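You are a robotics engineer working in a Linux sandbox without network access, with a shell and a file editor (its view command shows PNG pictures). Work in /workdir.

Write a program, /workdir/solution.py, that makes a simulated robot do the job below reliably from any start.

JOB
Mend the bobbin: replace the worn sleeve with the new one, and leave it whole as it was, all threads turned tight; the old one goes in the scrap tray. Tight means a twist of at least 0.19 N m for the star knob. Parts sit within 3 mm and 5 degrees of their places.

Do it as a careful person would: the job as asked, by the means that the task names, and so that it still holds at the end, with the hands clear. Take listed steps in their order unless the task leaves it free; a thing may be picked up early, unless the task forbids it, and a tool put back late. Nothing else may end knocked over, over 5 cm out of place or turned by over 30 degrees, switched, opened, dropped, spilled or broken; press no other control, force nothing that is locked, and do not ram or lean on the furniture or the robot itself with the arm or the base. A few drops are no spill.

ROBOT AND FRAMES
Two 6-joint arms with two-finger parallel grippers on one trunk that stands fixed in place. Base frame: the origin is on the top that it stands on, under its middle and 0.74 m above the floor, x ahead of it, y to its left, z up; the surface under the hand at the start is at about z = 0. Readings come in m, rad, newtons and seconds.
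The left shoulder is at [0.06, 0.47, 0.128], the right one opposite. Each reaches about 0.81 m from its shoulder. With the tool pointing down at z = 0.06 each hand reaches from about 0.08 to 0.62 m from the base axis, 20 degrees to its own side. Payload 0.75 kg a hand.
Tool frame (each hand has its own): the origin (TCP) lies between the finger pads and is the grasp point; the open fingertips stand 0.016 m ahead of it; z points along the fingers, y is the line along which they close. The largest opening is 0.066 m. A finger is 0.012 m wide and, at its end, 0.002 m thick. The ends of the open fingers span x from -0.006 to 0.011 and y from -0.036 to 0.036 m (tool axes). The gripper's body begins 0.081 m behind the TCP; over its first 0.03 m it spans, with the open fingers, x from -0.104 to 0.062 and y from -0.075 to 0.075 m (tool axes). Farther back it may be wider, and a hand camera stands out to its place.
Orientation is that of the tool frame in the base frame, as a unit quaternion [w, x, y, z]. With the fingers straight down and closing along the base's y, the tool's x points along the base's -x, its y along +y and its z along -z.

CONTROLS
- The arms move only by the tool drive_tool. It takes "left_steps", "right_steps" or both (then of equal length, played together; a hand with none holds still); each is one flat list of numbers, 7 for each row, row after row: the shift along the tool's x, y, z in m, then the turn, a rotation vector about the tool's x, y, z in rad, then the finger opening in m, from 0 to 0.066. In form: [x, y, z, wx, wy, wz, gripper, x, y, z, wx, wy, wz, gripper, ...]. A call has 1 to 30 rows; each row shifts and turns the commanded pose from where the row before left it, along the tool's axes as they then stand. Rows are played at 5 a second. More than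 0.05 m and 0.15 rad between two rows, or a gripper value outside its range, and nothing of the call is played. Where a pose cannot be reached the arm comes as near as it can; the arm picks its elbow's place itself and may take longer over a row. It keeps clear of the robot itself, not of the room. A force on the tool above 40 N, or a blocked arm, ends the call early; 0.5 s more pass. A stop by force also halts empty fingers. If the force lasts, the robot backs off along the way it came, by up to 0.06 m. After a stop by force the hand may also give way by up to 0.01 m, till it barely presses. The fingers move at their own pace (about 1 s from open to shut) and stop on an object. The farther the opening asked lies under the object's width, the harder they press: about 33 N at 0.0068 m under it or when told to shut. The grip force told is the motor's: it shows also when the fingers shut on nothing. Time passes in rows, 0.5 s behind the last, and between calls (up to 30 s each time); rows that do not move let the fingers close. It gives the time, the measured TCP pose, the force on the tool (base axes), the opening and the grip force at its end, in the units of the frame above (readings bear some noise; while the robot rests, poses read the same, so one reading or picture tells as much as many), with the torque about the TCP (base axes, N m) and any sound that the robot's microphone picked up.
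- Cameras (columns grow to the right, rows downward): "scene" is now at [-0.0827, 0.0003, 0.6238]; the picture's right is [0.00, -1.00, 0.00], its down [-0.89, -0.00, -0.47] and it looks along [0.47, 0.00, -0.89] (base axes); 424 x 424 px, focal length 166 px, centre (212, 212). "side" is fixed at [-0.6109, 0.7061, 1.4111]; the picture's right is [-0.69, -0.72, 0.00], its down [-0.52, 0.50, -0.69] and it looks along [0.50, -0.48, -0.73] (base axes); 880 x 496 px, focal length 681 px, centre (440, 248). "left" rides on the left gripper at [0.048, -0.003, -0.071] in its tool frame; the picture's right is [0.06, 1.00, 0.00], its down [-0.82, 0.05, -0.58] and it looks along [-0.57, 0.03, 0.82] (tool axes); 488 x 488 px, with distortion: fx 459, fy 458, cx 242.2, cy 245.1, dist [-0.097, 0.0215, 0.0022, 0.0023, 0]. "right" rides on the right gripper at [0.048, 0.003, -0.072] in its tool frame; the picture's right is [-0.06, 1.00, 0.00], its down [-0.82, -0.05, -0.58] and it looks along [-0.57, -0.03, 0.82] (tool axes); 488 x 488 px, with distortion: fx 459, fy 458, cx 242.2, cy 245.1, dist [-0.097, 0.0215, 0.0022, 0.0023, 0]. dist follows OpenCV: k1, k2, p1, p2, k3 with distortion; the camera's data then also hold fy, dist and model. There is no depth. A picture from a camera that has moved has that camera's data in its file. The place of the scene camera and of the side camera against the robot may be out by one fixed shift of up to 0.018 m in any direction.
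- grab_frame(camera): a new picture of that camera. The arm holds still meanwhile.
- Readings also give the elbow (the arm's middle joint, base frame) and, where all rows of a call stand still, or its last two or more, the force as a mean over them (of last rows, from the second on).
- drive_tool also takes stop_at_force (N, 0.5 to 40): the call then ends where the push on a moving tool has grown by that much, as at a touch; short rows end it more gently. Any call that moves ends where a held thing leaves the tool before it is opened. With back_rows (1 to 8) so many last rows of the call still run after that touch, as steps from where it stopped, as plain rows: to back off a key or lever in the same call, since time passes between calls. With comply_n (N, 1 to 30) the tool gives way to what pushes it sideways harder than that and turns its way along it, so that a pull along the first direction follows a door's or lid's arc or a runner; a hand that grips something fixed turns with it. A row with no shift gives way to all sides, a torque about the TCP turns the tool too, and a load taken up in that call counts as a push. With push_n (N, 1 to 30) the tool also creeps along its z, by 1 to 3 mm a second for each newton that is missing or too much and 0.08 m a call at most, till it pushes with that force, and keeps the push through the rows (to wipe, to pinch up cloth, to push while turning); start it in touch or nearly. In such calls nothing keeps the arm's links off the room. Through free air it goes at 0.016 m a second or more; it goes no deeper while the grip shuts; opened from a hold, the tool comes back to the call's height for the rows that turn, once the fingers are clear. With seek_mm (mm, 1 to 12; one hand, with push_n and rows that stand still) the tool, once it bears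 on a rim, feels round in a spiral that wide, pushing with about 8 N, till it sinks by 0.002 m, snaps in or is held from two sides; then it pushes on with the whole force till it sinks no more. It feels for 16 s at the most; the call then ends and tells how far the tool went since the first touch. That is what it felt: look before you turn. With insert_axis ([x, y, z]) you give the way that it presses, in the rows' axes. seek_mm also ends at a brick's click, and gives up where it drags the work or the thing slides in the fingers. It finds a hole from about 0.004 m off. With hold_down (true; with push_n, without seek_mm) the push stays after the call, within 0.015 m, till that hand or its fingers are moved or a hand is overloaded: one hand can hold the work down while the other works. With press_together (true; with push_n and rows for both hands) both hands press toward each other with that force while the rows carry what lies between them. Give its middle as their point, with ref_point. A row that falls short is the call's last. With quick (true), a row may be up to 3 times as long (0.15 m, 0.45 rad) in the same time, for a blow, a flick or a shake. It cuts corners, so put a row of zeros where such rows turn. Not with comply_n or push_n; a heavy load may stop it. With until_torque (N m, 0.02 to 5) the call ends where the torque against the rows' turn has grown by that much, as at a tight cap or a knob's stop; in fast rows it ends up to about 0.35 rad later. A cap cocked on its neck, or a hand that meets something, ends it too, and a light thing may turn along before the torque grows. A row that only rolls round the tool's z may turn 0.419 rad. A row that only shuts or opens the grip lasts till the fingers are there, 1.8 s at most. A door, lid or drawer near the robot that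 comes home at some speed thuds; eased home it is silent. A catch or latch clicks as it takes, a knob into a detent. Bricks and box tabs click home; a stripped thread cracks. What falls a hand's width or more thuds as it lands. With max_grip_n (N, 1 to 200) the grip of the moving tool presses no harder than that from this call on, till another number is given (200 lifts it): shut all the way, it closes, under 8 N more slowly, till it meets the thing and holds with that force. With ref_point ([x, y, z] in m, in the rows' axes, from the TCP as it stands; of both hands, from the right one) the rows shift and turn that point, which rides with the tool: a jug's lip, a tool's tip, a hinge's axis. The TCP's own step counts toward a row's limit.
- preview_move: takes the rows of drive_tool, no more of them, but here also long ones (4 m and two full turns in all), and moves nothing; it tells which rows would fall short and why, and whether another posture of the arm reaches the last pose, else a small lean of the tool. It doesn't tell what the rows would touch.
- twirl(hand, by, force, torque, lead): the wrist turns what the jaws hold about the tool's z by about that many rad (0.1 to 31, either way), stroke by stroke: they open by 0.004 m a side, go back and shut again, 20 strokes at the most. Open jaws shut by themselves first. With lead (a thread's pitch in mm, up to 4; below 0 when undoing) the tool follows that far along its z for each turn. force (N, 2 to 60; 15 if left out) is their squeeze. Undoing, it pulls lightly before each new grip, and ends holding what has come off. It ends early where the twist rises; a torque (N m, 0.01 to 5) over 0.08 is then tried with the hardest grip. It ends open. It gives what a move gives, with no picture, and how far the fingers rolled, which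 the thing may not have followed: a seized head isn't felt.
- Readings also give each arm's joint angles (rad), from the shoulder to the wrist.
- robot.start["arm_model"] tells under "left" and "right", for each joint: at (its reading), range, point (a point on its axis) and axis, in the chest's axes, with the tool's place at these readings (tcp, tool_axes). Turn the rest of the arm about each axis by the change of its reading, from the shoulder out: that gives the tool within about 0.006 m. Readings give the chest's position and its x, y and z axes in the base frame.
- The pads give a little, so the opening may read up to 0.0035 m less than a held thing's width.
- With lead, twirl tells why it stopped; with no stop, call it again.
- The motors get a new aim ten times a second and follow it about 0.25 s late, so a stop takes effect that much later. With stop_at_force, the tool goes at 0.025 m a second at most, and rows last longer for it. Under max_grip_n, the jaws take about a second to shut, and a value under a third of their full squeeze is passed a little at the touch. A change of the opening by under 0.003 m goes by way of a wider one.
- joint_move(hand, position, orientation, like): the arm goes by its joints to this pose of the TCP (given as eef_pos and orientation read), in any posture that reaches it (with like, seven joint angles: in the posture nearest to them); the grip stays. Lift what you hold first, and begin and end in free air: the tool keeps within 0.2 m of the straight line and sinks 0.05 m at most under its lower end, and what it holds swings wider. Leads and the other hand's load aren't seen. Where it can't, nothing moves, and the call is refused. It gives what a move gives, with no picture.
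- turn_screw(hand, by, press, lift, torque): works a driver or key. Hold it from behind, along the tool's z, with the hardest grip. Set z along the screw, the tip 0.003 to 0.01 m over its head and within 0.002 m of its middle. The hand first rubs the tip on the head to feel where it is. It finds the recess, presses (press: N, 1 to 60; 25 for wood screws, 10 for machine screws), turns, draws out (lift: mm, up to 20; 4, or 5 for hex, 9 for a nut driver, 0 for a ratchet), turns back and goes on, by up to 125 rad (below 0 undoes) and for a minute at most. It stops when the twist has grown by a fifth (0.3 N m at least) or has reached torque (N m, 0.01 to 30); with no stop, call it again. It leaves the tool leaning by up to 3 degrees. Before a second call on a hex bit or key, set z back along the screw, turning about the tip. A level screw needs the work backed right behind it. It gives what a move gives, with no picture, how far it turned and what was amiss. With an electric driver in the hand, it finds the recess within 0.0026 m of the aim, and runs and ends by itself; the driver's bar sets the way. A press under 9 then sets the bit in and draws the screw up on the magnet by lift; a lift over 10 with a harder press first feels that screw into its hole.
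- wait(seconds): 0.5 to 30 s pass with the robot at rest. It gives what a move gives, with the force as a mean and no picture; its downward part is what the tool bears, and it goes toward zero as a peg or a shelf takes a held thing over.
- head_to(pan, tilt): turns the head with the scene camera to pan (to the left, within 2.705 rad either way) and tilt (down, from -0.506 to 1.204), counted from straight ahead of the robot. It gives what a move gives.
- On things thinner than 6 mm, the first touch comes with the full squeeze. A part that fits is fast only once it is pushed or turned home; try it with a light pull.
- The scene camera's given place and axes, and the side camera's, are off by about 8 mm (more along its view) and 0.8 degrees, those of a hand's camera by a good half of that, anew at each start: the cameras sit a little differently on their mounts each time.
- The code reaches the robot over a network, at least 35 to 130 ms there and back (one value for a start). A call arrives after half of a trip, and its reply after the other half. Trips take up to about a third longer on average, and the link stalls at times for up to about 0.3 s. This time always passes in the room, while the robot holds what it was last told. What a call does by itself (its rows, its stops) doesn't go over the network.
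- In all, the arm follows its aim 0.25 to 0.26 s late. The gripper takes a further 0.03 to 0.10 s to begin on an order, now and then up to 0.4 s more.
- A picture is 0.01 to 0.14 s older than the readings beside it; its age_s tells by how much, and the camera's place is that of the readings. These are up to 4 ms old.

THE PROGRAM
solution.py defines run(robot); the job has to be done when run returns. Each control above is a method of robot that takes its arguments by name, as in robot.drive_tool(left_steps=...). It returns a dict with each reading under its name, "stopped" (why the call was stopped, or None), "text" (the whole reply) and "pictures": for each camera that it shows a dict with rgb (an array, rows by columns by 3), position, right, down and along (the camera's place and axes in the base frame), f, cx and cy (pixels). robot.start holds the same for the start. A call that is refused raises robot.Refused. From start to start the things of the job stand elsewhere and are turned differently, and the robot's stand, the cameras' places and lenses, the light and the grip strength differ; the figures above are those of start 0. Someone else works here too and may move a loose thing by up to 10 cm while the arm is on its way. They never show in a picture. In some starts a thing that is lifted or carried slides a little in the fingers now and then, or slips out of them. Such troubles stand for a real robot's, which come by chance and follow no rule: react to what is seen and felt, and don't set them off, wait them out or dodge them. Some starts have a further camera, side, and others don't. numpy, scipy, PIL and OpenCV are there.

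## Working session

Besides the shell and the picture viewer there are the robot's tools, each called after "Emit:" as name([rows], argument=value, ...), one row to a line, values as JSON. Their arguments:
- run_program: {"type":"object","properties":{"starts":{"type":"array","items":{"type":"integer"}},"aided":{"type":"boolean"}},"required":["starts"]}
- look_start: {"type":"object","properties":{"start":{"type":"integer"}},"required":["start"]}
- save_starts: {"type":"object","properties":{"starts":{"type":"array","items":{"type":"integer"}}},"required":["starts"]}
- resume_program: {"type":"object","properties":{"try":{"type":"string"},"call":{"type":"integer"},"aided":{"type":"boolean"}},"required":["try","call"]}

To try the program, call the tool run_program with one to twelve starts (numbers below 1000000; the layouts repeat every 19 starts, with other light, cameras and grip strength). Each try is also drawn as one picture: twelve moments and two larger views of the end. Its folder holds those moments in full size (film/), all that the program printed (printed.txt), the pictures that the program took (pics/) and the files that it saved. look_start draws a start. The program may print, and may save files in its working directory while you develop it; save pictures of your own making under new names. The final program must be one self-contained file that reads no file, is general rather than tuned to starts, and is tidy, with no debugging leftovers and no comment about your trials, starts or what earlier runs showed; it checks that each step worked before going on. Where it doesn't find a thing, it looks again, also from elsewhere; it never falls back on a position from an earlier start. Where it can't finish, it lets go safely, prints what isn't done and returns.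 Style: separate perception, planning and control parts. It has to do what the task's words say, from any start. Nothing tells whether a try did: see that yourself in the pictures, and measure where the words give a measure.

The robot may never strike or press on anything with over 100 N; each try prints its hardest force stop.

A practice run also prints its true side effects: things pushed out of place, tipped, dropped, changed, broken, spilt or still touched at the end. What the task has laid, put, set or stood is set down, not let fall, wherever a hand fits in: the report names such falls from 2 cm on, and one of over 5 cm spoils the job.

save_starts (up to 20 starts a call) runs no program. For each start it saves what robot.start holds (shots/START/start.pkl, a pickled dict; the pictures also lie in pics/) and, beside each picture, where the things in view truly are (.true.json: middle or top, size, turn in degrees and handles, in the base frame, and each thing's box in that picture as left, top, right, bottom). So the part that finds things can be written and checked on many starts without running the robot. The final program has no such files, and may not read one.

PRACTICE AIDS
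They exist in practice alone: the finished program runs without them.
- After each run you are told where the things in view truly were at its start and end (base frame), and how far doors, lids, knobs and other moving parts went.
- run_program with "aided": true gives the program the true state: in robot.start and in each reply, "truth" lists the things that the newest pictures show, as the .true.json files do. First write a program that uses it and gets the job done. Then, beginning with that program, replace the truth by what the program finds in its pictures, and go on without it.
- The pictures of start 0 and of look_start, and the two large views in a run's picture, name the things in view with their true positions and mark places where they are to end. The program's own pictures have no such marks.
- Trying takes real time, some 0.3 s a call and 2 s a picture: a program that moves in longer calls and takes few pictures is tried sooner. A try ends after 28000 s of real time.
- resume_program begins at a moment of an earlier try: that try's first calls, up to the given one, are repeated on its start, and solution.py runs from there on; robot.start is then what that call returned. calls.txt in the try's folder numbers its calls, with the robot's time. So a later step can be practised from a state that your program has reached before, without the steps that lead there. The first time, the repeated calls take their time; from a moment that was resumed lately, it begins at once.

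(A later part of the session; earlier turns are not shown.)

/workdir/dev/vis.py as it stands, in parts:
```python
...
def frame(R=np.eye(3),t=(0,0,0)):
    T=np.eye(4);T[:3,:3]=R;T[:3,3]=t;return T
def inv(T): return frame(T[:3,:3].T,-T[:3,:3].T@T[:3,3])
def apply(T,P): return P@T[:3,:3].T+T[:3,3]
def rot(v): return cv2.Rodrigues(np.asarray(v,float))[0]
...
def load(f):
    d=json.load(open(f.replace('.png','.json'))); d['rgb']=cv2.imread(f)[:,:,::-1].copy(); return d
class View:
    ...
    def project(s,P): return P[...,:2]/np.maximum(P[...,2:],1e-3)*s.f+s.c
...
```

View /workdir/pics/m.png

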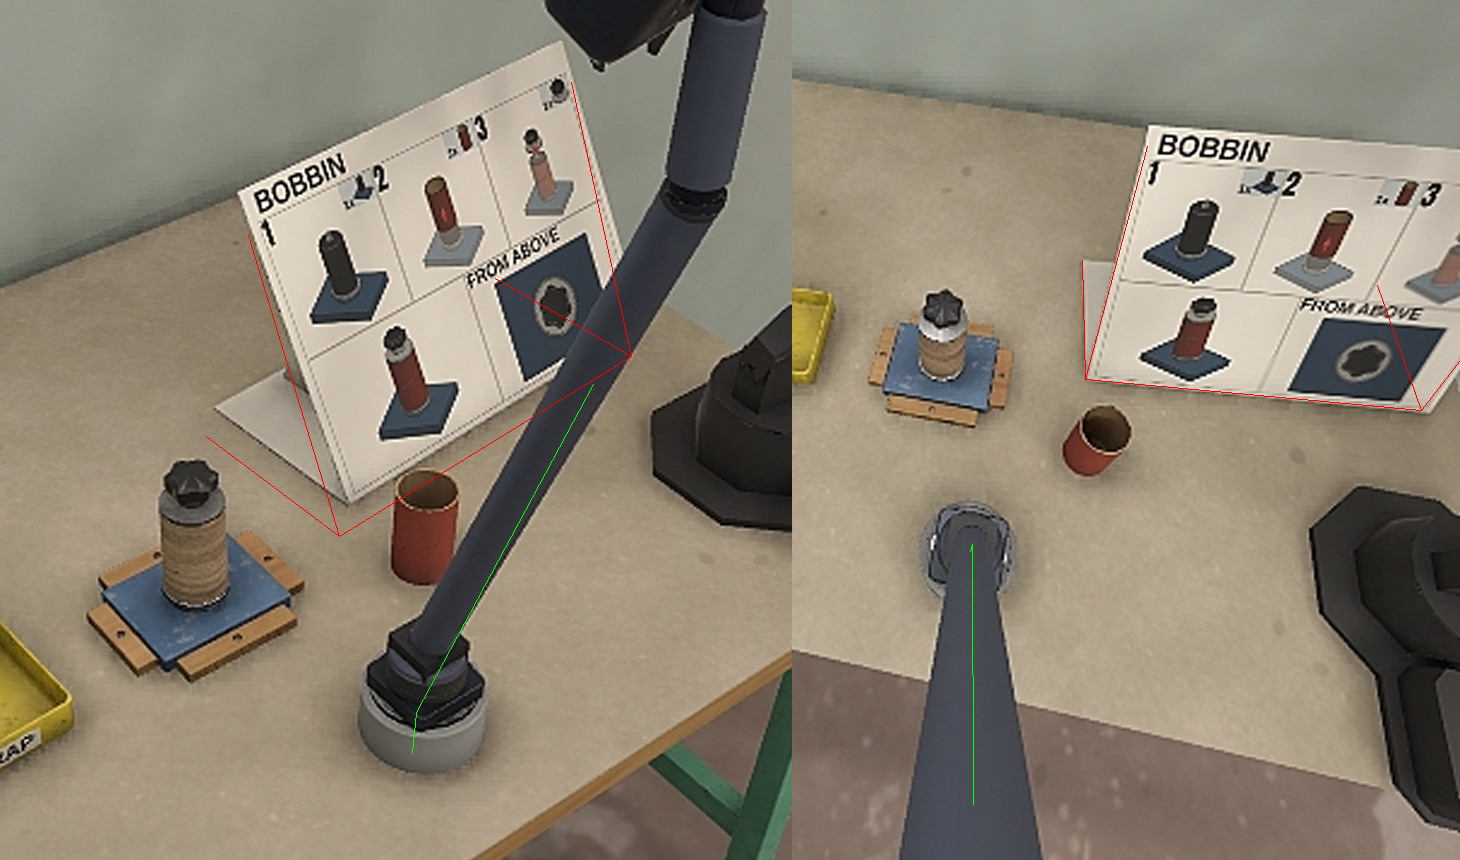

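```bash
cd /workdir; cat > dev/t4.py <<'EOF'
import sys,pickle; sys.path.insert(0,'dev')
from vis import *
for i in range(19):
    s=pickle.load(open(f'shots/{i}/start.pkl','rb')); t={th['name']:th for th in json.load(open(f'shots/{i}/pics/000_side.true.json'))['things'][::-1]}
    t.update({th['name']:th for th in json.load(open(f'shots/{i}/pics/000_scene.true.json'))['things'][::-1] if th['name']!='leaflet' or th['centre'][1]<0})
    v=View(s['pictures']['scene']); rgb=v.raw
    def at(P):
        p=np.round(v.project(apply(inv(v.pose),np.array(P,float)))).astype(int).clip(0,423); return np.median(rgb[p[:,1],p[:,0]],0)
    g=np.array([[x,y,0] for x in np.arange(.05,.4,.01) for y in np.arange(-.3,.35,.01)]); tab=at(g)
    def d(P):
        c=np.log((at(P)+5)/(tab+5)); return '%5.2f %5.2f %5.2f'%(c.mean(),c[2]-c[0],c[0]-c[1])
    S=np.array(t['worn sleeve']['centre']); N=np.array(t['new sleeve']['centre']); Y=np.array(t['drum scrap']['top']); L=t['leaflet']
    T=frame(rot([0,0,np.radians(L['yaw']+90)]),L['centre'][:2]+[0])
    j=np.random.default_rng(0).uniform(-1,1,(60,3))
    print(i,tab,'| plate',d(S*[1,1,0]+[-.035,0,.014]+j*[.008,.05,0]),'| new',d(N+j*[0,.012,.02]+[-.027,0,-.01]),'| tray',d(Y+j*[.04,.05,0]),'| worn',d(S+j*[0,.012,.02]+[-.027,0,-.01]),'| leaf',d(apply(T,[-.08,.03,.035]+j[:,:1]*[.008,0,.016]+j[:,1:2]*[0,.03,0])),'| wall',d([.9,.0,0]+j*[.05,.1,0]))
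EOF
python3 dev/t4.py
```

```text
0 [205. 188. 164.] | plate -0.24  0.40 -0.18 | new -0.36 -0.15  0.14 | tray -0.11 -0.70  0.03 | worn -0.28 -0.07  0.06 | leaf  0.26  0.13 -0.05 | wall  0.03  0.19 -0.11
1 [141. 140. 122.] | plate -0.41  0.62 -0.27 | new -0.94 -0.49  0.49 | tray -0.16 -0.70  0.05 | worn -0.30 -0.16  0.09 | leaf  0.30  0.14 -0.04 | wall -0.71  0.22 -0.10
2 [186. 178. 159.] | plate -0.46  0.62 -0.28 | new -0.74 -0.60  0.59 | tray -0.15 -0.68  0.04 | worn -0.28 -0.19  0.08 | leaf  0.27  0.14 -0.04 | wall  0.01  0.19 -0.11
3 [171. 159. 135.] | plate -0.24  0.49 -0.23 | new -0.36 -0.05  0.05 | tray -0.06 -0.67  0.05 | worn -0.35  0.03  0.07 | leaf  0.14  0.12 -0.04 | wall -0.03  0.20 -0.11
4 [169. 145. 119.] | plate -0.36  0.47 -0.20 | new -0.74 -0.63  0.58 | tray -0.08 -0.71  0.05 | worn -0.28 -0.18  0.11 | leaf  0.37  0.15 -0.04 | wall  0.07  0.22 -0.11
5 [167. 152. 127.] | plate -0.31  0.59 -0.26 | new -0.71 -0.59  0.58 | tray -0.16 -0.79  0.05 | worn -0.33 -0.17  0.09 | leaf  0.33  0.14 -0.05 | wall -0.02  0.21 -0.12
6 [147. 140. 120.] | plate -0.25  0.60 -0.25 | new -0.52 -0.29  0.30 | tray -0.10 -0.68  0.04 | worn -0.21 -0.14  0.10 | leaf  0.24  0.15 -0.04 | wall  0.03  0.22 -0.11
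7 [171. 159. 138.] | plate -0.35  0.56 -0.25 | new -0.87 -0.62  0.58 | tray -0.06 -0.69  0.03 | worn -0.35 -0.19  0.08 | leaf  0.29  0.12 -0.04 | wall -0.03  0.20 -0.12
8 [188. 178. 162.] | plate -0.29  0.35 -0.20 | new -0.71 -0.47  0.44 | tray -0.09 -0.66  0.04 | worn -0.38  0.14 -0.02 | leaf  0.28  0.13 -0.05 | wall  0.03  0.19 -0.11
9 [161. 147. 122.] | plate -0.26  0.57 -0.25 | new -0.84 -0.61  0.57 | tray -0.16 -0.74  0.04 | worn -0.34 -0.17  0.08 | leaf  0.17  0.18 -0.06 | wall  0.02  0.21 -0.11
10 [143. 137. 119.] | plate -0.31  0.59 -0.26 | new -0.67 -0.62  0.58 | tray -0.10 -0.72  0.05 | worn -0.21 -0.18  0.09 | leaf  0.37  0.14 -0.05 | wall  0.05  0.21 -0.12
11 [209. 199. 174.] | plate -0.25  0.46 -0.20 | new -1.05 -0.57  0.54 | tray -0.08 -0.63  0.02 | worn -0.52 -0.13  0.07 | leaf  0.15  0.14 -0.05 | wall -0.07  0.20 -0.11
12 [178. 169. 147.] | plate -0.30  0.58 -0.24 | new -0.86 -0.57  0.55 | tray -0.09 -0.67  0.04 | worn -0.28 -0.12  0.05 | leaf  0.25  0.13 -0.04 | wall -0.02  0.20 -0.12
13 [162. 155. 134.] | plate -0.16  0.53 -0.22 | new -0.99 -0.60  0.57 | tray -0.07 -0.73  0.05 | worn -0.53 -0.17  0.09 | leaf  0.15  0.14 -0.05 | wall -0.07  0.20 -0.12
14 [172. 169. 155.] | plate -0.35  0.58 -0.26 | new -0.51 -0.34  0.32 | tray -0.10 -0.69  0.04 | worn -0.25 -0.15  0.09 | leaf  0.34  0.14 -0.04 | wall  0.09  0.20 -0.11
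15 [140. 133. 114.] | plate -0.29  0.57 -0.23 | new -0.77 -0.62  0.59 | tray -0.09 -0.68  0.05 | worn -0.23 -0.18  0.10 | leaf  0.29  0.13 -0.03 | wall  0.01  0.21 -0.11
16 [189. 164. 138.] | plate -0.22  0.40 -0.22 | new -0.17  0.02 -0.00 | tray -0.11 -0.70  0.04 | worn -0.42  0.35 -0.16 | leaf  0.21  0.13 -0.05 | wall -0.03  0.20 -0.12
17 [138. 130. 115.] | plate -0.27  0.55 -0.24 | new -0.72 -0.50  0.46 | tray -0.12 -0.70  0.04 | worn -0.15 -0.11  0.06 | leaf  0.33  0.14 -0.05 | wall  0.06  0.22 -0.12
18 [140. 135. 124.] | plate -0.37  0.63 -0.27 | new -0.32 -0.12  0.14 | tray -0.16 -0.70  0.04 | worn -0.22 -0.17  0.10 | leaf  0.29  0.12 -0.04 | wall  0.04  0.20 -0.12
```

```bash
cd /workdir; ls; ls dev runs; cat dev/vis.py
```

```text
dev
pics
runs
shots
solution.py
start0
dev:
FG.json
G.json
__pycache__
cal1.pkl
cal1.py
cal2.py
cal3.py
cal4.py
ex.py
geo0.py
kin.py
mont.py
t1.py
t2.py
t3.py
t4.py
vis.py

runs:
002_start0
003_start0
004_start0
005_start0
006_start0
006_start11
006_start16
007_start0
import numpy as np, cv2, json
from scipy.spatial.transform import Rotation as Rot
np.set_printoptions(precision=4,suppress=True,linewidth=170)
G=dict(plate_x=0.05,plate_y=0.065,plate_z=0.014,collar_r=0.0295,collar_z0=0.026,collar_z=0.030,
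       drum_r=0.025,drum_z=0.117,cap_r=0.023,cap_z=0.119,stud_r=0.004,stud_z=0.133,
       sleeve_r=0.0275,bore_r=0.0255,sleeve_h=0.088,
       flange_r=0.027,flange_h=0.003,star_r=0.020,star_a=0.002,star_b=0.0,star_z0=0.015,star_z1=0.029,star_z2=0.032,star_k=0.85,knob_z=0.119)
BLUE,DARK,RED,TAN,ANY,YELLOW,LIGHT=range(7)
CONTRAST=np.array([[1,0,-1],[.5,.5,.5],[-1.4,1,0.4],[-1,0,1],[0,0,0],[-.5,-.5,1],[-.5,-.5,-.5]],np.float32)
UP=np.array([0,0,1.])
def frame(R=np.eye(3),t=(0,0,0)):
    T=np.eye(4);T[:3,:3]=R;T[:3,3]=t;return T
def inv(T): return frame(T[:3,:3].T,-T[:3,:3].T@T[:3,3])
def apply(T,P): return P@T[:3,:3].T+T[:3,3]
def rot(v): return cv2.Rodrigues(np.asarray(v,float))[0]
def rotvec(R): return Rot.from_matrix(R).as_rotvec()
def twist(x): return frame(rot(x[3:6]),x[:3])
def unit(v): return v/np.maximum(np.linalg.norm(v,axis=-1,keepdims=True),1e-12)
def load(f):
    d=json.load(open(f.replace('.png','.json'))); d['rgb']=cv2.imread(f)[:,:,::-1].copy(); return d
class View:
    def __init__(s,pic):
        s.f=np.array([pic['f'],pic.get('fy',pic['f'])],float); s.c=np.array([pic['cx'],pic['cy']],float)
        K=np.array([[s.f[0],0,s.c[0]],[0,s.f[1],s.c[1]],[0,0,1]])
        rgb=np.asarray(pic['rgb']).astype(np.float32)
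        s.size=np.array(rgb.shape[1::-1])
        if 'dist' in pic:
            mx,my=cv2.initUndistortRectifyMap(K,np.array(pic['dist'],float),None,K,tuple(s.size),cv2.CV_32FC1)
            rgb=cv2.remap(rgb,mx,my,cv2.INTER_CUBIC,borderMode=cv2.BORDER_REPLICATE)
        s.raw=rgb
        lum=rgb.mean(2); m=np.median(rgb[lum>np.percentile(lum,55)],0)
        s.rgb=cv2.GaussianBlur(rgb/m.astype(np.float32),(0,0),0.7)
        U,_,Vt=np.linalg.svd(np.stack([pic['right'],pic['down'],pic['along']],1))
        s.pose=frame(U@Vt,pic['position'])
        s.hidden=np.zeros(rgb.shape[:2],np.uint8)
    def project(s,P): return P[...,:2]/np.maximum(P[...,2:],1e-3)*s.f+s.c
    def usable(s,p):
        q=np.round(p).astype(int); ok=((q>=2)&(q<s.size-2)).all(-1)
        q=np.clip(q,0,s.size-1)
        return ok&(s.hidden[q[...,1],q[...,0]]==0)
class Shape:
    """Edge samples and occluding solids, in the camera's frame."""
    def __init__(s): s.e=[]; s.solids=[]; s.T=np.eye(4); s.eye=np.zeros(3); s.names=[]
    def at(s,T): s.T=T; s.eye=inv(T)[:3,3]; return s
    def add(s,name,P,tan,out,kind,on=True):
        n=len(P); R=s.T[:3,:3]
        s.names.append(name)
        s.e.append((apply(s.T,P),np.broadcast_to(tan,P.shape)@R.T,np.broadcast_to(out,P.shape)@R.T,np.broadcast_to(kind,n),np.broadcast_to(on,n),np.full(n,len(s.names)-1)))
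    def corner(s,name,P,tan,n1,n2,kind,crease=None):
        v=s.eye-P; a=(v*n1).sum(1)>0; b=(v*n2).sum(1)>0
        s.add(name,P,tan,n1+n2,np.where(a&b,-1 if crease is None else crease,-1 if kind is None else kind),a|b)
    def ring(s,name,r,z,up,kind,crease=None,n=48,inner=False):
        a=np.arange(n)*2*np.pi/n; rad=np.stack([np.cos(a),np.sin(a),0*a],1)
        s.corner(name,rad*r+UP*z,np.cross(UP,rad),-rad if inner else rad,UP*up,kind,crease)
    def sides(s,name,r,z0,z1,kind,n=16):
        d=np.hypot(*s.eye[:2]); a0=np.arctan2(s.eye[1],s.eye[0]); da=np.arccos(min(1,r/d))
        z=z0+(z1-z0)*(np.arange(n)+.5)/n
        for a in (a0-da,a0+da):
            rad=np.array([np.cos(a),np.sin(a),0]); s.add(name,rad*r+z[:,None]*UP,UP,rad,kind,d>r*1.05)
    def solid(s,r,z0,z1,x=0,y=0): s.solids.append((s.T@frame(t=(x,y,0)),r,z0,z1))
    def arrays(s): return [np.concatenate(c) for c in zip(*s.e)]
    def blocked(s,P):
        hit=np.zeros(len(P),bool)
        for T,r,z0,z1 in s.solids:
            Ti=inv(T); o=Ti[:3,3]; d=apply(Ti,P)-o
            dz=np.where(abs(d[:,2])<1e-9,1e-9,d[:,2]); ta,tb=(z0-o[2])/dz,(z1-o[2])/dz
            lo=np.maximum(np.minimum(ta,tb),0); hi=np.minimum(np.maximum(ta,tb),1)
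            t=np.clip(-(d[:,:2]@o[:2])/np.maximum((d[:,:2]**2).sum(1),1e-12),lo,hi)
            hit|=(lo<hi)&(np.linalg.norm(o[:2]+t[:,None]*d[:,:2],axis=1)<r)
        return hit
def draw_stand(s,T,g=G,bare=False,top=True):
    s.at(T); hx,hy=g['plate_x'],g['plate_y']
    for nx,ny,n in ((1,0,30),(-1,0,30),(0,1,24),(0,-1,24)):
        out=np.array([nx,ny,0.]); tan=np.cross(UP,out); u=((np.arange(n)+.5)/n*2-1)[:,None]*.97
        P=(out+tan*u)*[hx,hy,0]+UP*g['plate_z']
        s.corner('plate',P,tan,out,UP,BLUE)
    s.ring('collar',g['collar_r'],g['collar_z'],1,ANY,ANY,40); s.solid(g['collar_r']-3e-4,g['collar_z0'],g['collar_z'])
    s.solid(g['drum_r']-3e-4,g['collar_z'],g['drum_z'])
    if bare:
        s.sides('drum',g['drum_r'],g['collar_z'],g['drum_z'],DARK,24)
        s.ring('drum foot',g['drum_r'],g['collar_z']+1e-5,-1,DARK,None,32)
        s.ring('drum top',g['cap_r'],g['cap_z'],1,DARK,None,40)
    if top:
        s.sides('stud',g['stud_r'],g['cap_z'],g['stud_z']-.001,ANY,5); s.solid(g['stud_r']-3e-4,g['cap_z'],g['stud_z'])
def draw_sleeve(s,T,kind,g=G,top=True,filled=False):
    s.at(T); r,h=g['sleeve_r'],g['sleeve_h']
    s.sides('sleeve',r,0,h,kind,22); s.solid(r-3e-4,0,h-2e-4)
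    s.ring('sleeve foot',r,0,-1,kind,None,48)
    if top:
        s.ring('sleeve top',r,h,1,TAN,RED if kind==RED else None,48)
        s.ring('bore',g['bore_r'],h,1,LIGHT,LIGHT,48,inner=True)
def draw_knob(s,T,g=G):
    s.at(T); n=72; a=np.arange(n)*2*np.pi/n
    s.ring('flange',g['flange_r'],g['flange_h'],1,ANY,None,60); s.ring('flange foot',g['flange_r'],0,-1,ANY,None,60)
    s.solid(g['flange_r']-3e-4,0,g['flange_h'])
    r=g['star_r']+g['star_a']*np.cos(6*a)+g['star_b']*np.cos(12*a); dr=-6*g['star_a']*np.sin(6*a)-12*g['star_b']*np.sin(12*a)
    rad=np.stack([np.cos(a),np.sin(a),0*a],1); tan=unit(np.cross(UP,rad)*r[:,None]+rad*dr[:,None]); out=np.cross(tan,UP)
    P=rad*r[:,None]; slope=unit(out*(g['star_z2']-g['star_z1'])+UP*g['star_r']*(1-g['star_k']))
    s.corner('star foot',P+UP*g['star_z0'],tan,out,-UP,DARK)
    s.corner('star',P+UP*g['star_z1'],tan,out,slope,DARK)
    s.corner('star top',P*g['star_k']+UP*g['star_z2'],tan,slope,UP,DARK)
    s.solid(g['star_r']-g['star_a']-3e-4,g['star_z0'],g['star_z1'])
    for k in range(6):
        c=g['star_r']+g['star_a']-.0063
        s.solid(.006,g['star_z0'],g['star_z1'],c*np.cos(k*np.pi/3),c*np.sin(k*np.pi/3))
def linearise(view,model,x,basis):
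    sh=model(x); P,tan,out,kind,on,group=sh.arrays()
    p=view.project(P); t=unit(view.project(P+tan*1e-4)-p); n=np.stack([t[:,1],-t[:,0]],1)
    n*=np.where(((view.project(P+out*1e-4)-p)*n).sum(1)<0,-1,1)[:,None]
    ok=on&(kind>=0)&(P[:,2]>.02)&view.usable(p)
    ok[ok]=~sh.blocked((P+out*2e-4)[ok])
    J=np.stack([((view.project(model(x+b*1e-3).arrays()[0][ok])-p[ok])*n[ok]).sum(1)*1e3 for b in basis.T],1) if basis is not None else None
    return p[ok],n[ok],kind[ok],np.array(sh.names)[group[ok]],J
def edge_peaks(view,p,n,kind,reach):
    """For each search line, the sub-pixel place and strength of the edges that suit its kind."""
    s=np.arange(-reach-2,reach+3); q=(p[:,None]+n[:,None]*s[None,:,None]).astype(np.float32)
    t=np.stack([n[:,1],-n[:,0]],1)[:,None].astype(np.float32)
    prof=sum(cv2.remap(view.rgb,q+t*k,None,cv2.INTER_LINEAR,borderMode=cv2.BORDER_REPLICATE) for k in (-1,0,1))/3
    d=(prof[:,2:]-prof[:,:-2])/2
    resp=np.where((kind==ANY)[:,None],np.linalg.norm(d,axis=2)*.7,np.einsum('nlc,nc->nl',d,CONTRAST[kind]))
    a,b,c=resp[:,:-2],resp[:,1:-1],resp[:,2:]
    level=prof[:,2:-2].mean(2)+.25
    peak=(b>a)&(b>=c)&(b>.008)&view.usable(q[:,2:-2])
    pos=s[2:-2]+np.where(peak,.5*(a-c)/np.minimum(a-2*b+c,-1e-9),0)
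    k=(b/level)**2
    return pos,np.where(peak,k/(k+.035**2),0)
def pull_table(pos,strength,sigma):
    """For each line and each predicted place on it: the score there and the edge that draws it."""
    L=pos.shape[1]; top=np.argsort(-strength,1)[:,:6]
    ps=np.take_along_axis(pos,top,1); st=np.take_along_axis(strength,top,1)
    grid=np.arange(2*L-1)/2-L//2
    w=st[:,None]*np.exp(-.5*((grid[None,:,None]-ps[:,None])/sigma)**2)
    best=w.argmax(2)
    return w.max(2),np.take_along_axis(ps,best,1)
def climb(J,pos,strength,u,u0,sigmas,noise=1.5):
    N,L=pos.shape; rows=np.arange(N); JJ=(J[:,:,None]*J[:,None]).reshape(N,-1); K=J.shape[1]
    for sigma in sigmas:
        score,target=pull_table(pos,strength,sigma); var=(noise*sigma)**2*4
        for it in range(4):
            i=np.round((u@J.T+L//2)*2).astype(int); inside=(i>=0)&(i<2*L-1); i=np.clip(i,0,2*L-2)
            w=score[rows,i]*inside
            H=(w@JJ).reshape(-1,K,K)/var+np.eye(K)
            u=np.linalg.solve(H,((w*target[rows,i])@J/var-u0)[...,None])[...,0]
    return u,w,H,target[rows,i]
def best_shifts(view,p,n,kind,span,count=3,step=3):
    """The picture shifts under which the outline best matches the blurred picture."""
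    k=int(span/step)+1
    soft=cv2.GaussianBlur(view.rgb,(0,0),3)[::step,::step]
    level=soft.mean(2,keepdims=True)+.25; seen=(view.hidden[::step,::step]==0)[...,None]
    grad=[np.pad(np.gradient(soft,axis=a)/level*seen,((k,k),(k,k),(0,0)))@CONTRAST.T for a in (1,0)]
    score=np.zeros((2*k+1,2*k+1))
    for (x,y),(nx,ny),c in zip(np.round(p/step).astype(int),n,kind):
        x,y=min(x,soft.shape[1]-1),min(y,soft.shape[0]-1)
        r=nx*grad[0][y:y+2*k+1,x:x+2*k+1,c]+ny*grad[1][y:y+2*k+1,x:x+2*k+1,c]
        score+=r*np.where(r>0,r,-.3*r)/(r*r+.05**2)
    out=[]
    for _ in range(count):
        y,x=np.unravel_index(score.argmax(),score.shape); out.append(np.array([x-k,y-k])*step)
        score[max(0,y-5):y+6,max(0,x-5):x+6]=-1e9
    return out
class Fit: pass
def refine(view,model,basis,x0,u,wide):
    K=len(u); rng=np.random.default_rng(0)
    for stage in range(4):
        p,n,kind,names,J=linearise(view,model,x0+basis@u,basis)
        if len(p)<25: return None
        reach=int(np.clip(2.5*wide,8,24)) if stage==0 else 8 if stage==1 else 5
        pos,strength=edge_peaks(view,p,n,kind,reach)
        cand=np.zeros((1,K))
        if stage<2:
            C=np.linalg.cholesky(np.linalg.inv(J.T@J/len(J)/(reach/5)**2+np.eye(K)))
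            cand=np.vstack([cand,rng.normal(size=(60,K))@C.T])
        sig=([reach/6,1.5],[1.5,1.],[1.],[.8])[stage]
        du,w,H,tg=climb(J,pos,strength,cand,u,sig)
        merit=w.sum(1)-1.0*((u+du)**2).sum(1); b=np.argmax(merit); u=u+du[b]
    f=Fit(); f.x=x0+basis@u; f.u=u; f.w=w[b]; f.p=p; f.n=n; f.names=names; f.res=tg[b]-J@du[b]; f.J=J; f.merit=merit[b]
    f.cov=basis@np.linalg.inv(H[b])@basis.T; f.support=f.w.mean(); f.count=f.w.sum()
    f.rms=np.sqrt((f.w*f.res**2).sum()/max(f.w.sum(),1e-9))
    return f
def fit(view,model,basis,x0=None,enough=.62):
    """Fits model(x) to the picture's edges; x = x0 + basis @ u, u has a unit normal prior."""
    K=basis.shape[1]; x0=np.zeros(len(basis)) if x0 is None else x0
    p,n,kind,names,J=linearise(view,model,x0,basis)
    if len(p)<25: return None
    wide=np.percentile(np.linalg.norm(J,axis=1),80)
    shifts=best_shifts(view,p,n,kind,min(3.5*wide,150)) if wide>4 else []
    best=None
    for shift in shifts+[np.zeros(2)]:
        u=np.linalg.solve(J.T@J/len(J)/4+np.eye(K),J.T@(n@shift)/len(J)/4)
        f=refine(view,model,basis,x0,u,wide)
        if f and (best is None or f.merit>best.merit): best=f
        if best and best.support>enough: break
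    return best
def doubt(T_cam,shift,turn,*extra,about=(0,0,0)):
    """Basis for a body's pose error: shifts, and turns about a point of the camera's frame."""
    c=apply(inv(T_cam),np.array(about,float)); B=np.zeros((6+len(extra),6+len(extra)))
    B[:3,:3]=np.eye(3)*shift
    for i,e in enumerate(np.eye(3)): B[:3,3+i]=np.cross(c,e)*turn; B[3:6,3+i]=e*turn
    for i,e in enumerate(extra): B[6+i,6+i]=e
    return B
def overlay(view,f,scale=2,text=''):
    im=cv2.resize(np.clip(view.raw,0,255).astype(np.uint8)[:,:,::-1],None,fx=scale,fy=scale,interpolation=cv2.INTER_CUBIC).copy()
    if f is not None:
        for p,w in zip(f.p,f.w):
            cv2.circle(im,tuple(int(v) for v in np.round(((p+.5)*scale-.5)*8)),int(8*max(1,scale/2)),(0,255,0) if w>.3 else (0,0,255),-1,cv2.LINE_AA,3)
    cv2.putText(im,text,(3,14),0,.45,(0,255,255),1)
    return im
def montage(ims,cols,out='pics/m.png'):
    ims=list(ims)
    while len(ims)%cols: ims.append(np.zeros_like(ims[0]))
    cv2.imwrite(out,np.vstack([np.hstack(ims[i:i+cols]) for i in range(0,len(ims),cols)]))
def finger_mask(view):
    dark=(view.rgb.mean(2)<.4).astype(np.uint8)
    poly=np.zeros_like(dark); cv2.fillPoly(poly,[np.array([[0,150],[110,150],[125,215],[45,487],[0,487]]),np.array([[487,135],[385,135],[365,215],[440,487],[487,487]])],1)
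    view.hidden=cv2.dilate(dark&poly,np.ones((7,7),np.uint8))
FG=dict(xa=0.005,xb=-0.005,y0=0.0,tip=0.016,thick=0.002,bx=-0.05,by=0.0,ax=0.1,ay=0.3)
def draw_fingers(s,T,opening,g=FG):
    s.at(T)
    for side in (-1,1):
        y=side*(opening/2+g['y0']); B=np.array([g['xb'],y,g['tip']]); A=np.array([g['xa'],y,g['tip']]); A2=A+[0,side*g['thick'],0]
        for name,P0,d,out,n in (('inner',B,np.array([g['bx'],side*g['by'],-1])*.045,np.array([-1,-side,0]),24),('tip',A,B-A,np.array([0,-side,1]),12),('outer',A2,np.array([g['ax'],side*g['ay'],-1])*.02,np.array([1,side*.2,.3]),14)):
            u=(np.arange(n)+.7)/(n+.4); s.add(name,P0+u[:,None]*d,unit(d),out,DARK)
```

```bash
cd /workdir; cat dev/kin.py dev/ex.py; cat dev/G.json dev/FG.json; cat solution.py; cat dev/mont.py
```

```text
from vis import *
JI=[0,1,3,4,5,6]
class Kin:
    def __init__(s,start,h):
        m=start['arm_model'][h]; C=frame(np.array(start['chest axes']).T,start['chest position'])
        s.at=np.array(m['at'])[JI]; s.lim=np.array(m['range'])[JI]
        s.pt=apply(C,np.array(m['point'])[JI]); s.ax=unit(np.array(m['axis'])[JI]@C[:3,:3].T)
        U,_,Vt=np.linalg.svd(np.array(m['tool_axes']).T)
        s.tool=C@frame(U@Vt,m['tcp'])
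    def chain(s,q):
        T=np.eye(4); pts=[];axs=[]
        for p,a,d in zip(s.pt,s.ax,q-s.at):
            pts.append(apply(T,p)); axs.append(T[:3,:3]@a)
            R=rot(a*d); T=T@frame(R,p-R@p)
        return T@s.tool,np.array(pts),np.array(axs)
    def fk(s,q): return s.chain(q)[0]
    def jac(s,q):
        T,p,a=s.chain(q); return T,np.vstack([np.cross(a,T[:3,3]-p).T,a.T])
    def ik(s,T,q):
        q=np.array(q,float)
        for i in range(40):
            F,J=s.jac(q); e=np.r_[T[:3,3]-F[:3,3],rotvec(T[:3,:3]@F[:3,:3].T)]
            if np.abs(e).max()<2e-4: return q
            d=np.linalg.solve(J.T@J+1e-5*np.eye(6),J.T@e); q=np.clip(q+d*min(1,.4/np.abs(d).max()),s.lim[:,0],s.lim[:,1])
        return None
import numpy as np, cv2, pickle, os, sys
from scipy.spatial.transform import Rotation as Rot
np.set_printoptions(precision=4,suppress=True,linewidth=160)
def quat(q): return Rot.from_quat([q[1],q[2],q[3],q[0]]).as_matrix()
def pose(r,h): return np.array(r[h+'_eef_pos']), quat(r[h+'_orientation'])
D=np.diag([-1.,1,-1])
Rz=lambda a: Rot.from_euler('z',a,degrees=True).as_matrix()
Ry=lambda a: Rot.from_euler('y',a,degrees=True).as_matrix()
SH={'left':np.array([0.06,0.47]),'right':np.array([0.06,-0.47])}
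def radial(h,p):
    d=np.array(p[:2])-SH[h]; return np.degrees(np.arctan2(d[1],d[0]))
def ori(az,tilt=0,roll=0): return Rz(az)@Ry(-tilt)@D@Rz(roll)
def rows(p0,R0,p1,R1,g,step=0.03):
    rv=Rot.from_matrix(R0.T@R1).as_rotvec()
    n=int(max(1,np.ceil(np.linalg.norm(p1-p0)/step),np.ceil(np.linalg.norm(rv)/0.12)))
    out=[];R=R0
    for i in range(n):
        out+= list(R.T@(p1-p0)/n)+list(rv/n)+[g]
        R=R@Rot.from_rotvec(rv/n).as_matrix()
    return [float(v) for v in out]
class X:
    def __init__(s,robot):
        s.robot=robot; s.r=robot.start
        s.cmd={h:pose(s.r,h) for h in ('left','right')}
        s.g={h:min(0.066,s.r[h+'_opening']) if s.r[h+'_grasp_force']<2 else 0.0 for h in ('left','right')}
        s.log=[]
    def rep(s,h,tag=''):
        r=s.r; pm,Rm=pose(r,h); p,R=s.cmd[h]
        print(tag,h,'t',r['time_s'],'cmd',p,'err mm',((pm-p)*1e3).round(1),'rot',np.degrees(Rot.from_matrix(Rm@R.T).as_rotvec()).round(1),'F',r[h+'_force'],'T',r[h+'_ft_torque'],'op',r[h+'_opening'],r[h+'_grasp_force'],r['stopped'])
        known=('time_s','left','right','chest','head')
        for l in r['text'].split('\n'):
            if not l.startswith(known): print('    >>',l)
    def go(s,h,p=None,R=None,g=None,step=0.03,**kw):
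        p=s.cmd[h][0] if p is None else np.array(p,float)
        R=s.cmd[h][1] if R is None else R
        if g is not None: s.g[h]=g
        rr=rows(*s.cmd[h],p,R,s.g[h],step)
        for i in range(0,len(rr),210):
            s.r=s.robot.drive_tool(**{h+'_steps':rr[i:i+210]},**kw)
            if s.r['stopped']: break
        s.cmd[h]=(p,R)
        s.rep(h)
        if s.r['stopped']: s.sync(h)
        return s.r
    def by(s,h,d,**kw): return s.go(h,s.cmd[h][0]+np.array(d),**kw)
    def sync(s,h): s.cmd[h]=pose(s.r,h)
    def pic(s,c,tag=''):
        f=s.robot.grab_frame(camera=c)
        s.log.append(dict(tag=tag,cam=c,pic=f['pictures'][c],truth=f.get('truth'),r={k:v for k,v in s.r.items() if k not in('pictures','arm_model')},cmd=dict(s.cmd)))
        pickle.dump(s.log,open('log.pkl','wb'))
        return f
    def truth(s,*names):
        for t in s.r.get('truth') or []:
            if t['name'] in names: print('      truth',t['name'],t.get('centre'),t['yaw'],t['tilt'])
    def twirl(s,h,**kw):
        s.r=s.robot.twirl(hand=h,**kw); s.rep(h,'twirl'); s.sync(h); return s.r
import builtins
_logf=None
def quiet():
    global _logf
    _logf=open('log.txt','w')
    def p(*a,**k): _print(*a,**k,file=_logf,flush=True)
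    builtins.print=p
_print=builtins.print
{"plate_x": 0.05087426288239849, "plate_y": 0.06612604127639056, "plate_z": 0.011498234038228318, "collar_r": 0.02929300427921646, "collar_z0": 0.026, "collar_z": 0.027521664538210016, "drum_r": 0.025, "drum_z": 0.117, "cap_r": 0.023, "cap_z": 0.119, "stud_r": 0.004, "stud_z": 0.133, "sleeve_r": 0.0275, "bore_r": 0.0255, "sleeve_h": 0.088, "flange_r": 0.02691175347453997, "flange_h": 0.003134047332878196, "star_r": 0.01976292532454047, "star_a": 0.0017810026246159627, "star_b": 0, "star_z0": 0.01794115107120563, "star_z1": 0.029416437721118013, "star_z2": 0.03207827610943963, "star_k": 0.8574336612468906, "knob_z": 0.119}{"xa": 0.009121719920895345, "xb": -0.0008285513130501652, "y0": -0.0001258761747171127, "tip": 0.016, "thick": 0.0002486027793814492, "bx": -0.36614954309501574, "by": 0.10255282055770917, "ax": 0.18211847580388624, "ay": 0.10892134833398602}import sys; sys.path.insert(0,'/workdir/dev')
from ex import *
from kin import Kin, JI, frame
def run(robot):
    quiet()
    x=X(robot); out={}; x.go('left',[0.25,0.3,0.3])
    for h,sg in (('right',-1),('left',1)):
        K=Kin(robot.start,h)
        x.go(h,[0.2,sg*0.12 if h=='left' else -0.05,0.2],ori(-sg*70,0 if h=='right' else 25)) if h=='right' else (x.go('right',[0.2,-0.3,0.3]),x.go(h,[0.2,0.0,0.22],ori(-70,25)))
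        q0=K.ik(frame(x.cmd[h][1],x.cmd[h][0]),np.array(x.r[h+'_joint angles'])[JI]); rec=[]
        seq=[0]*3+list(np.arange(1,11)*0.004)+[0.04]*3+list(0.04-np.arange(1,16)*0.004)+list(-0.02+np.arange(1,26)*0.0015)+[0.05,0,-0.05,0,0.05,0,-0.05,0]
        for s in seq:
            T=K.fk(q0+s*np.array([1,-1,1,1,1,1])); x.go(h,T[:3,3],T[:3,:3])
            p,R=pose(x.r,h)
            rec.append(np.r_[s,(np.array(x.r[h+'_joint angles'])[JI]-q0)*[1,-1,1,1,1,1],x.r[h+'_force']])
        out[h]=np.array(rec)
        if h=='right': x.go('left',[0.25,0.3,0.3])
    pickle.dump(out,open('out.pkl','wb'))
import sys, cv2, numpy as np, os
# usage: mont.py out cols scale files...
out=sys.argv[1]; cols=int(sys.argv[2]); sc=float(sys.argv[3]); fs=sys.argv[4:]
ims=[]
for f in fs:
    im=cv2.imread(f)
    s=int(488*sc)
    k=s/max(im.shape[:2])
    im=cv2.resize(im,None,fx=k,fy=k,interpolation=cv2.INTER_CUBIC if k>1 else cv2.INTER_AREA)
    c=np.zeros((s,s,3),np.uint8); c[:min(s,im.shape[0]),:min(s,im.shape[1])]=im[:s,:s]
    t='/'.join(f.replace('/pics','').replace('runs/','').split('/')[-2:]).replace('.png','')
    cv2.putText(c,t,(3,12),0,0.4,(0,255,255),1)
    ims.append(c)
while len(ims)%cols: ims.append(np.zeros_like(ims[0]))
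cv2.imwrite(out,np.vstack([np.hstack(ims[i:i+cols]) for i in range(0,len(ims),cols)]))
```

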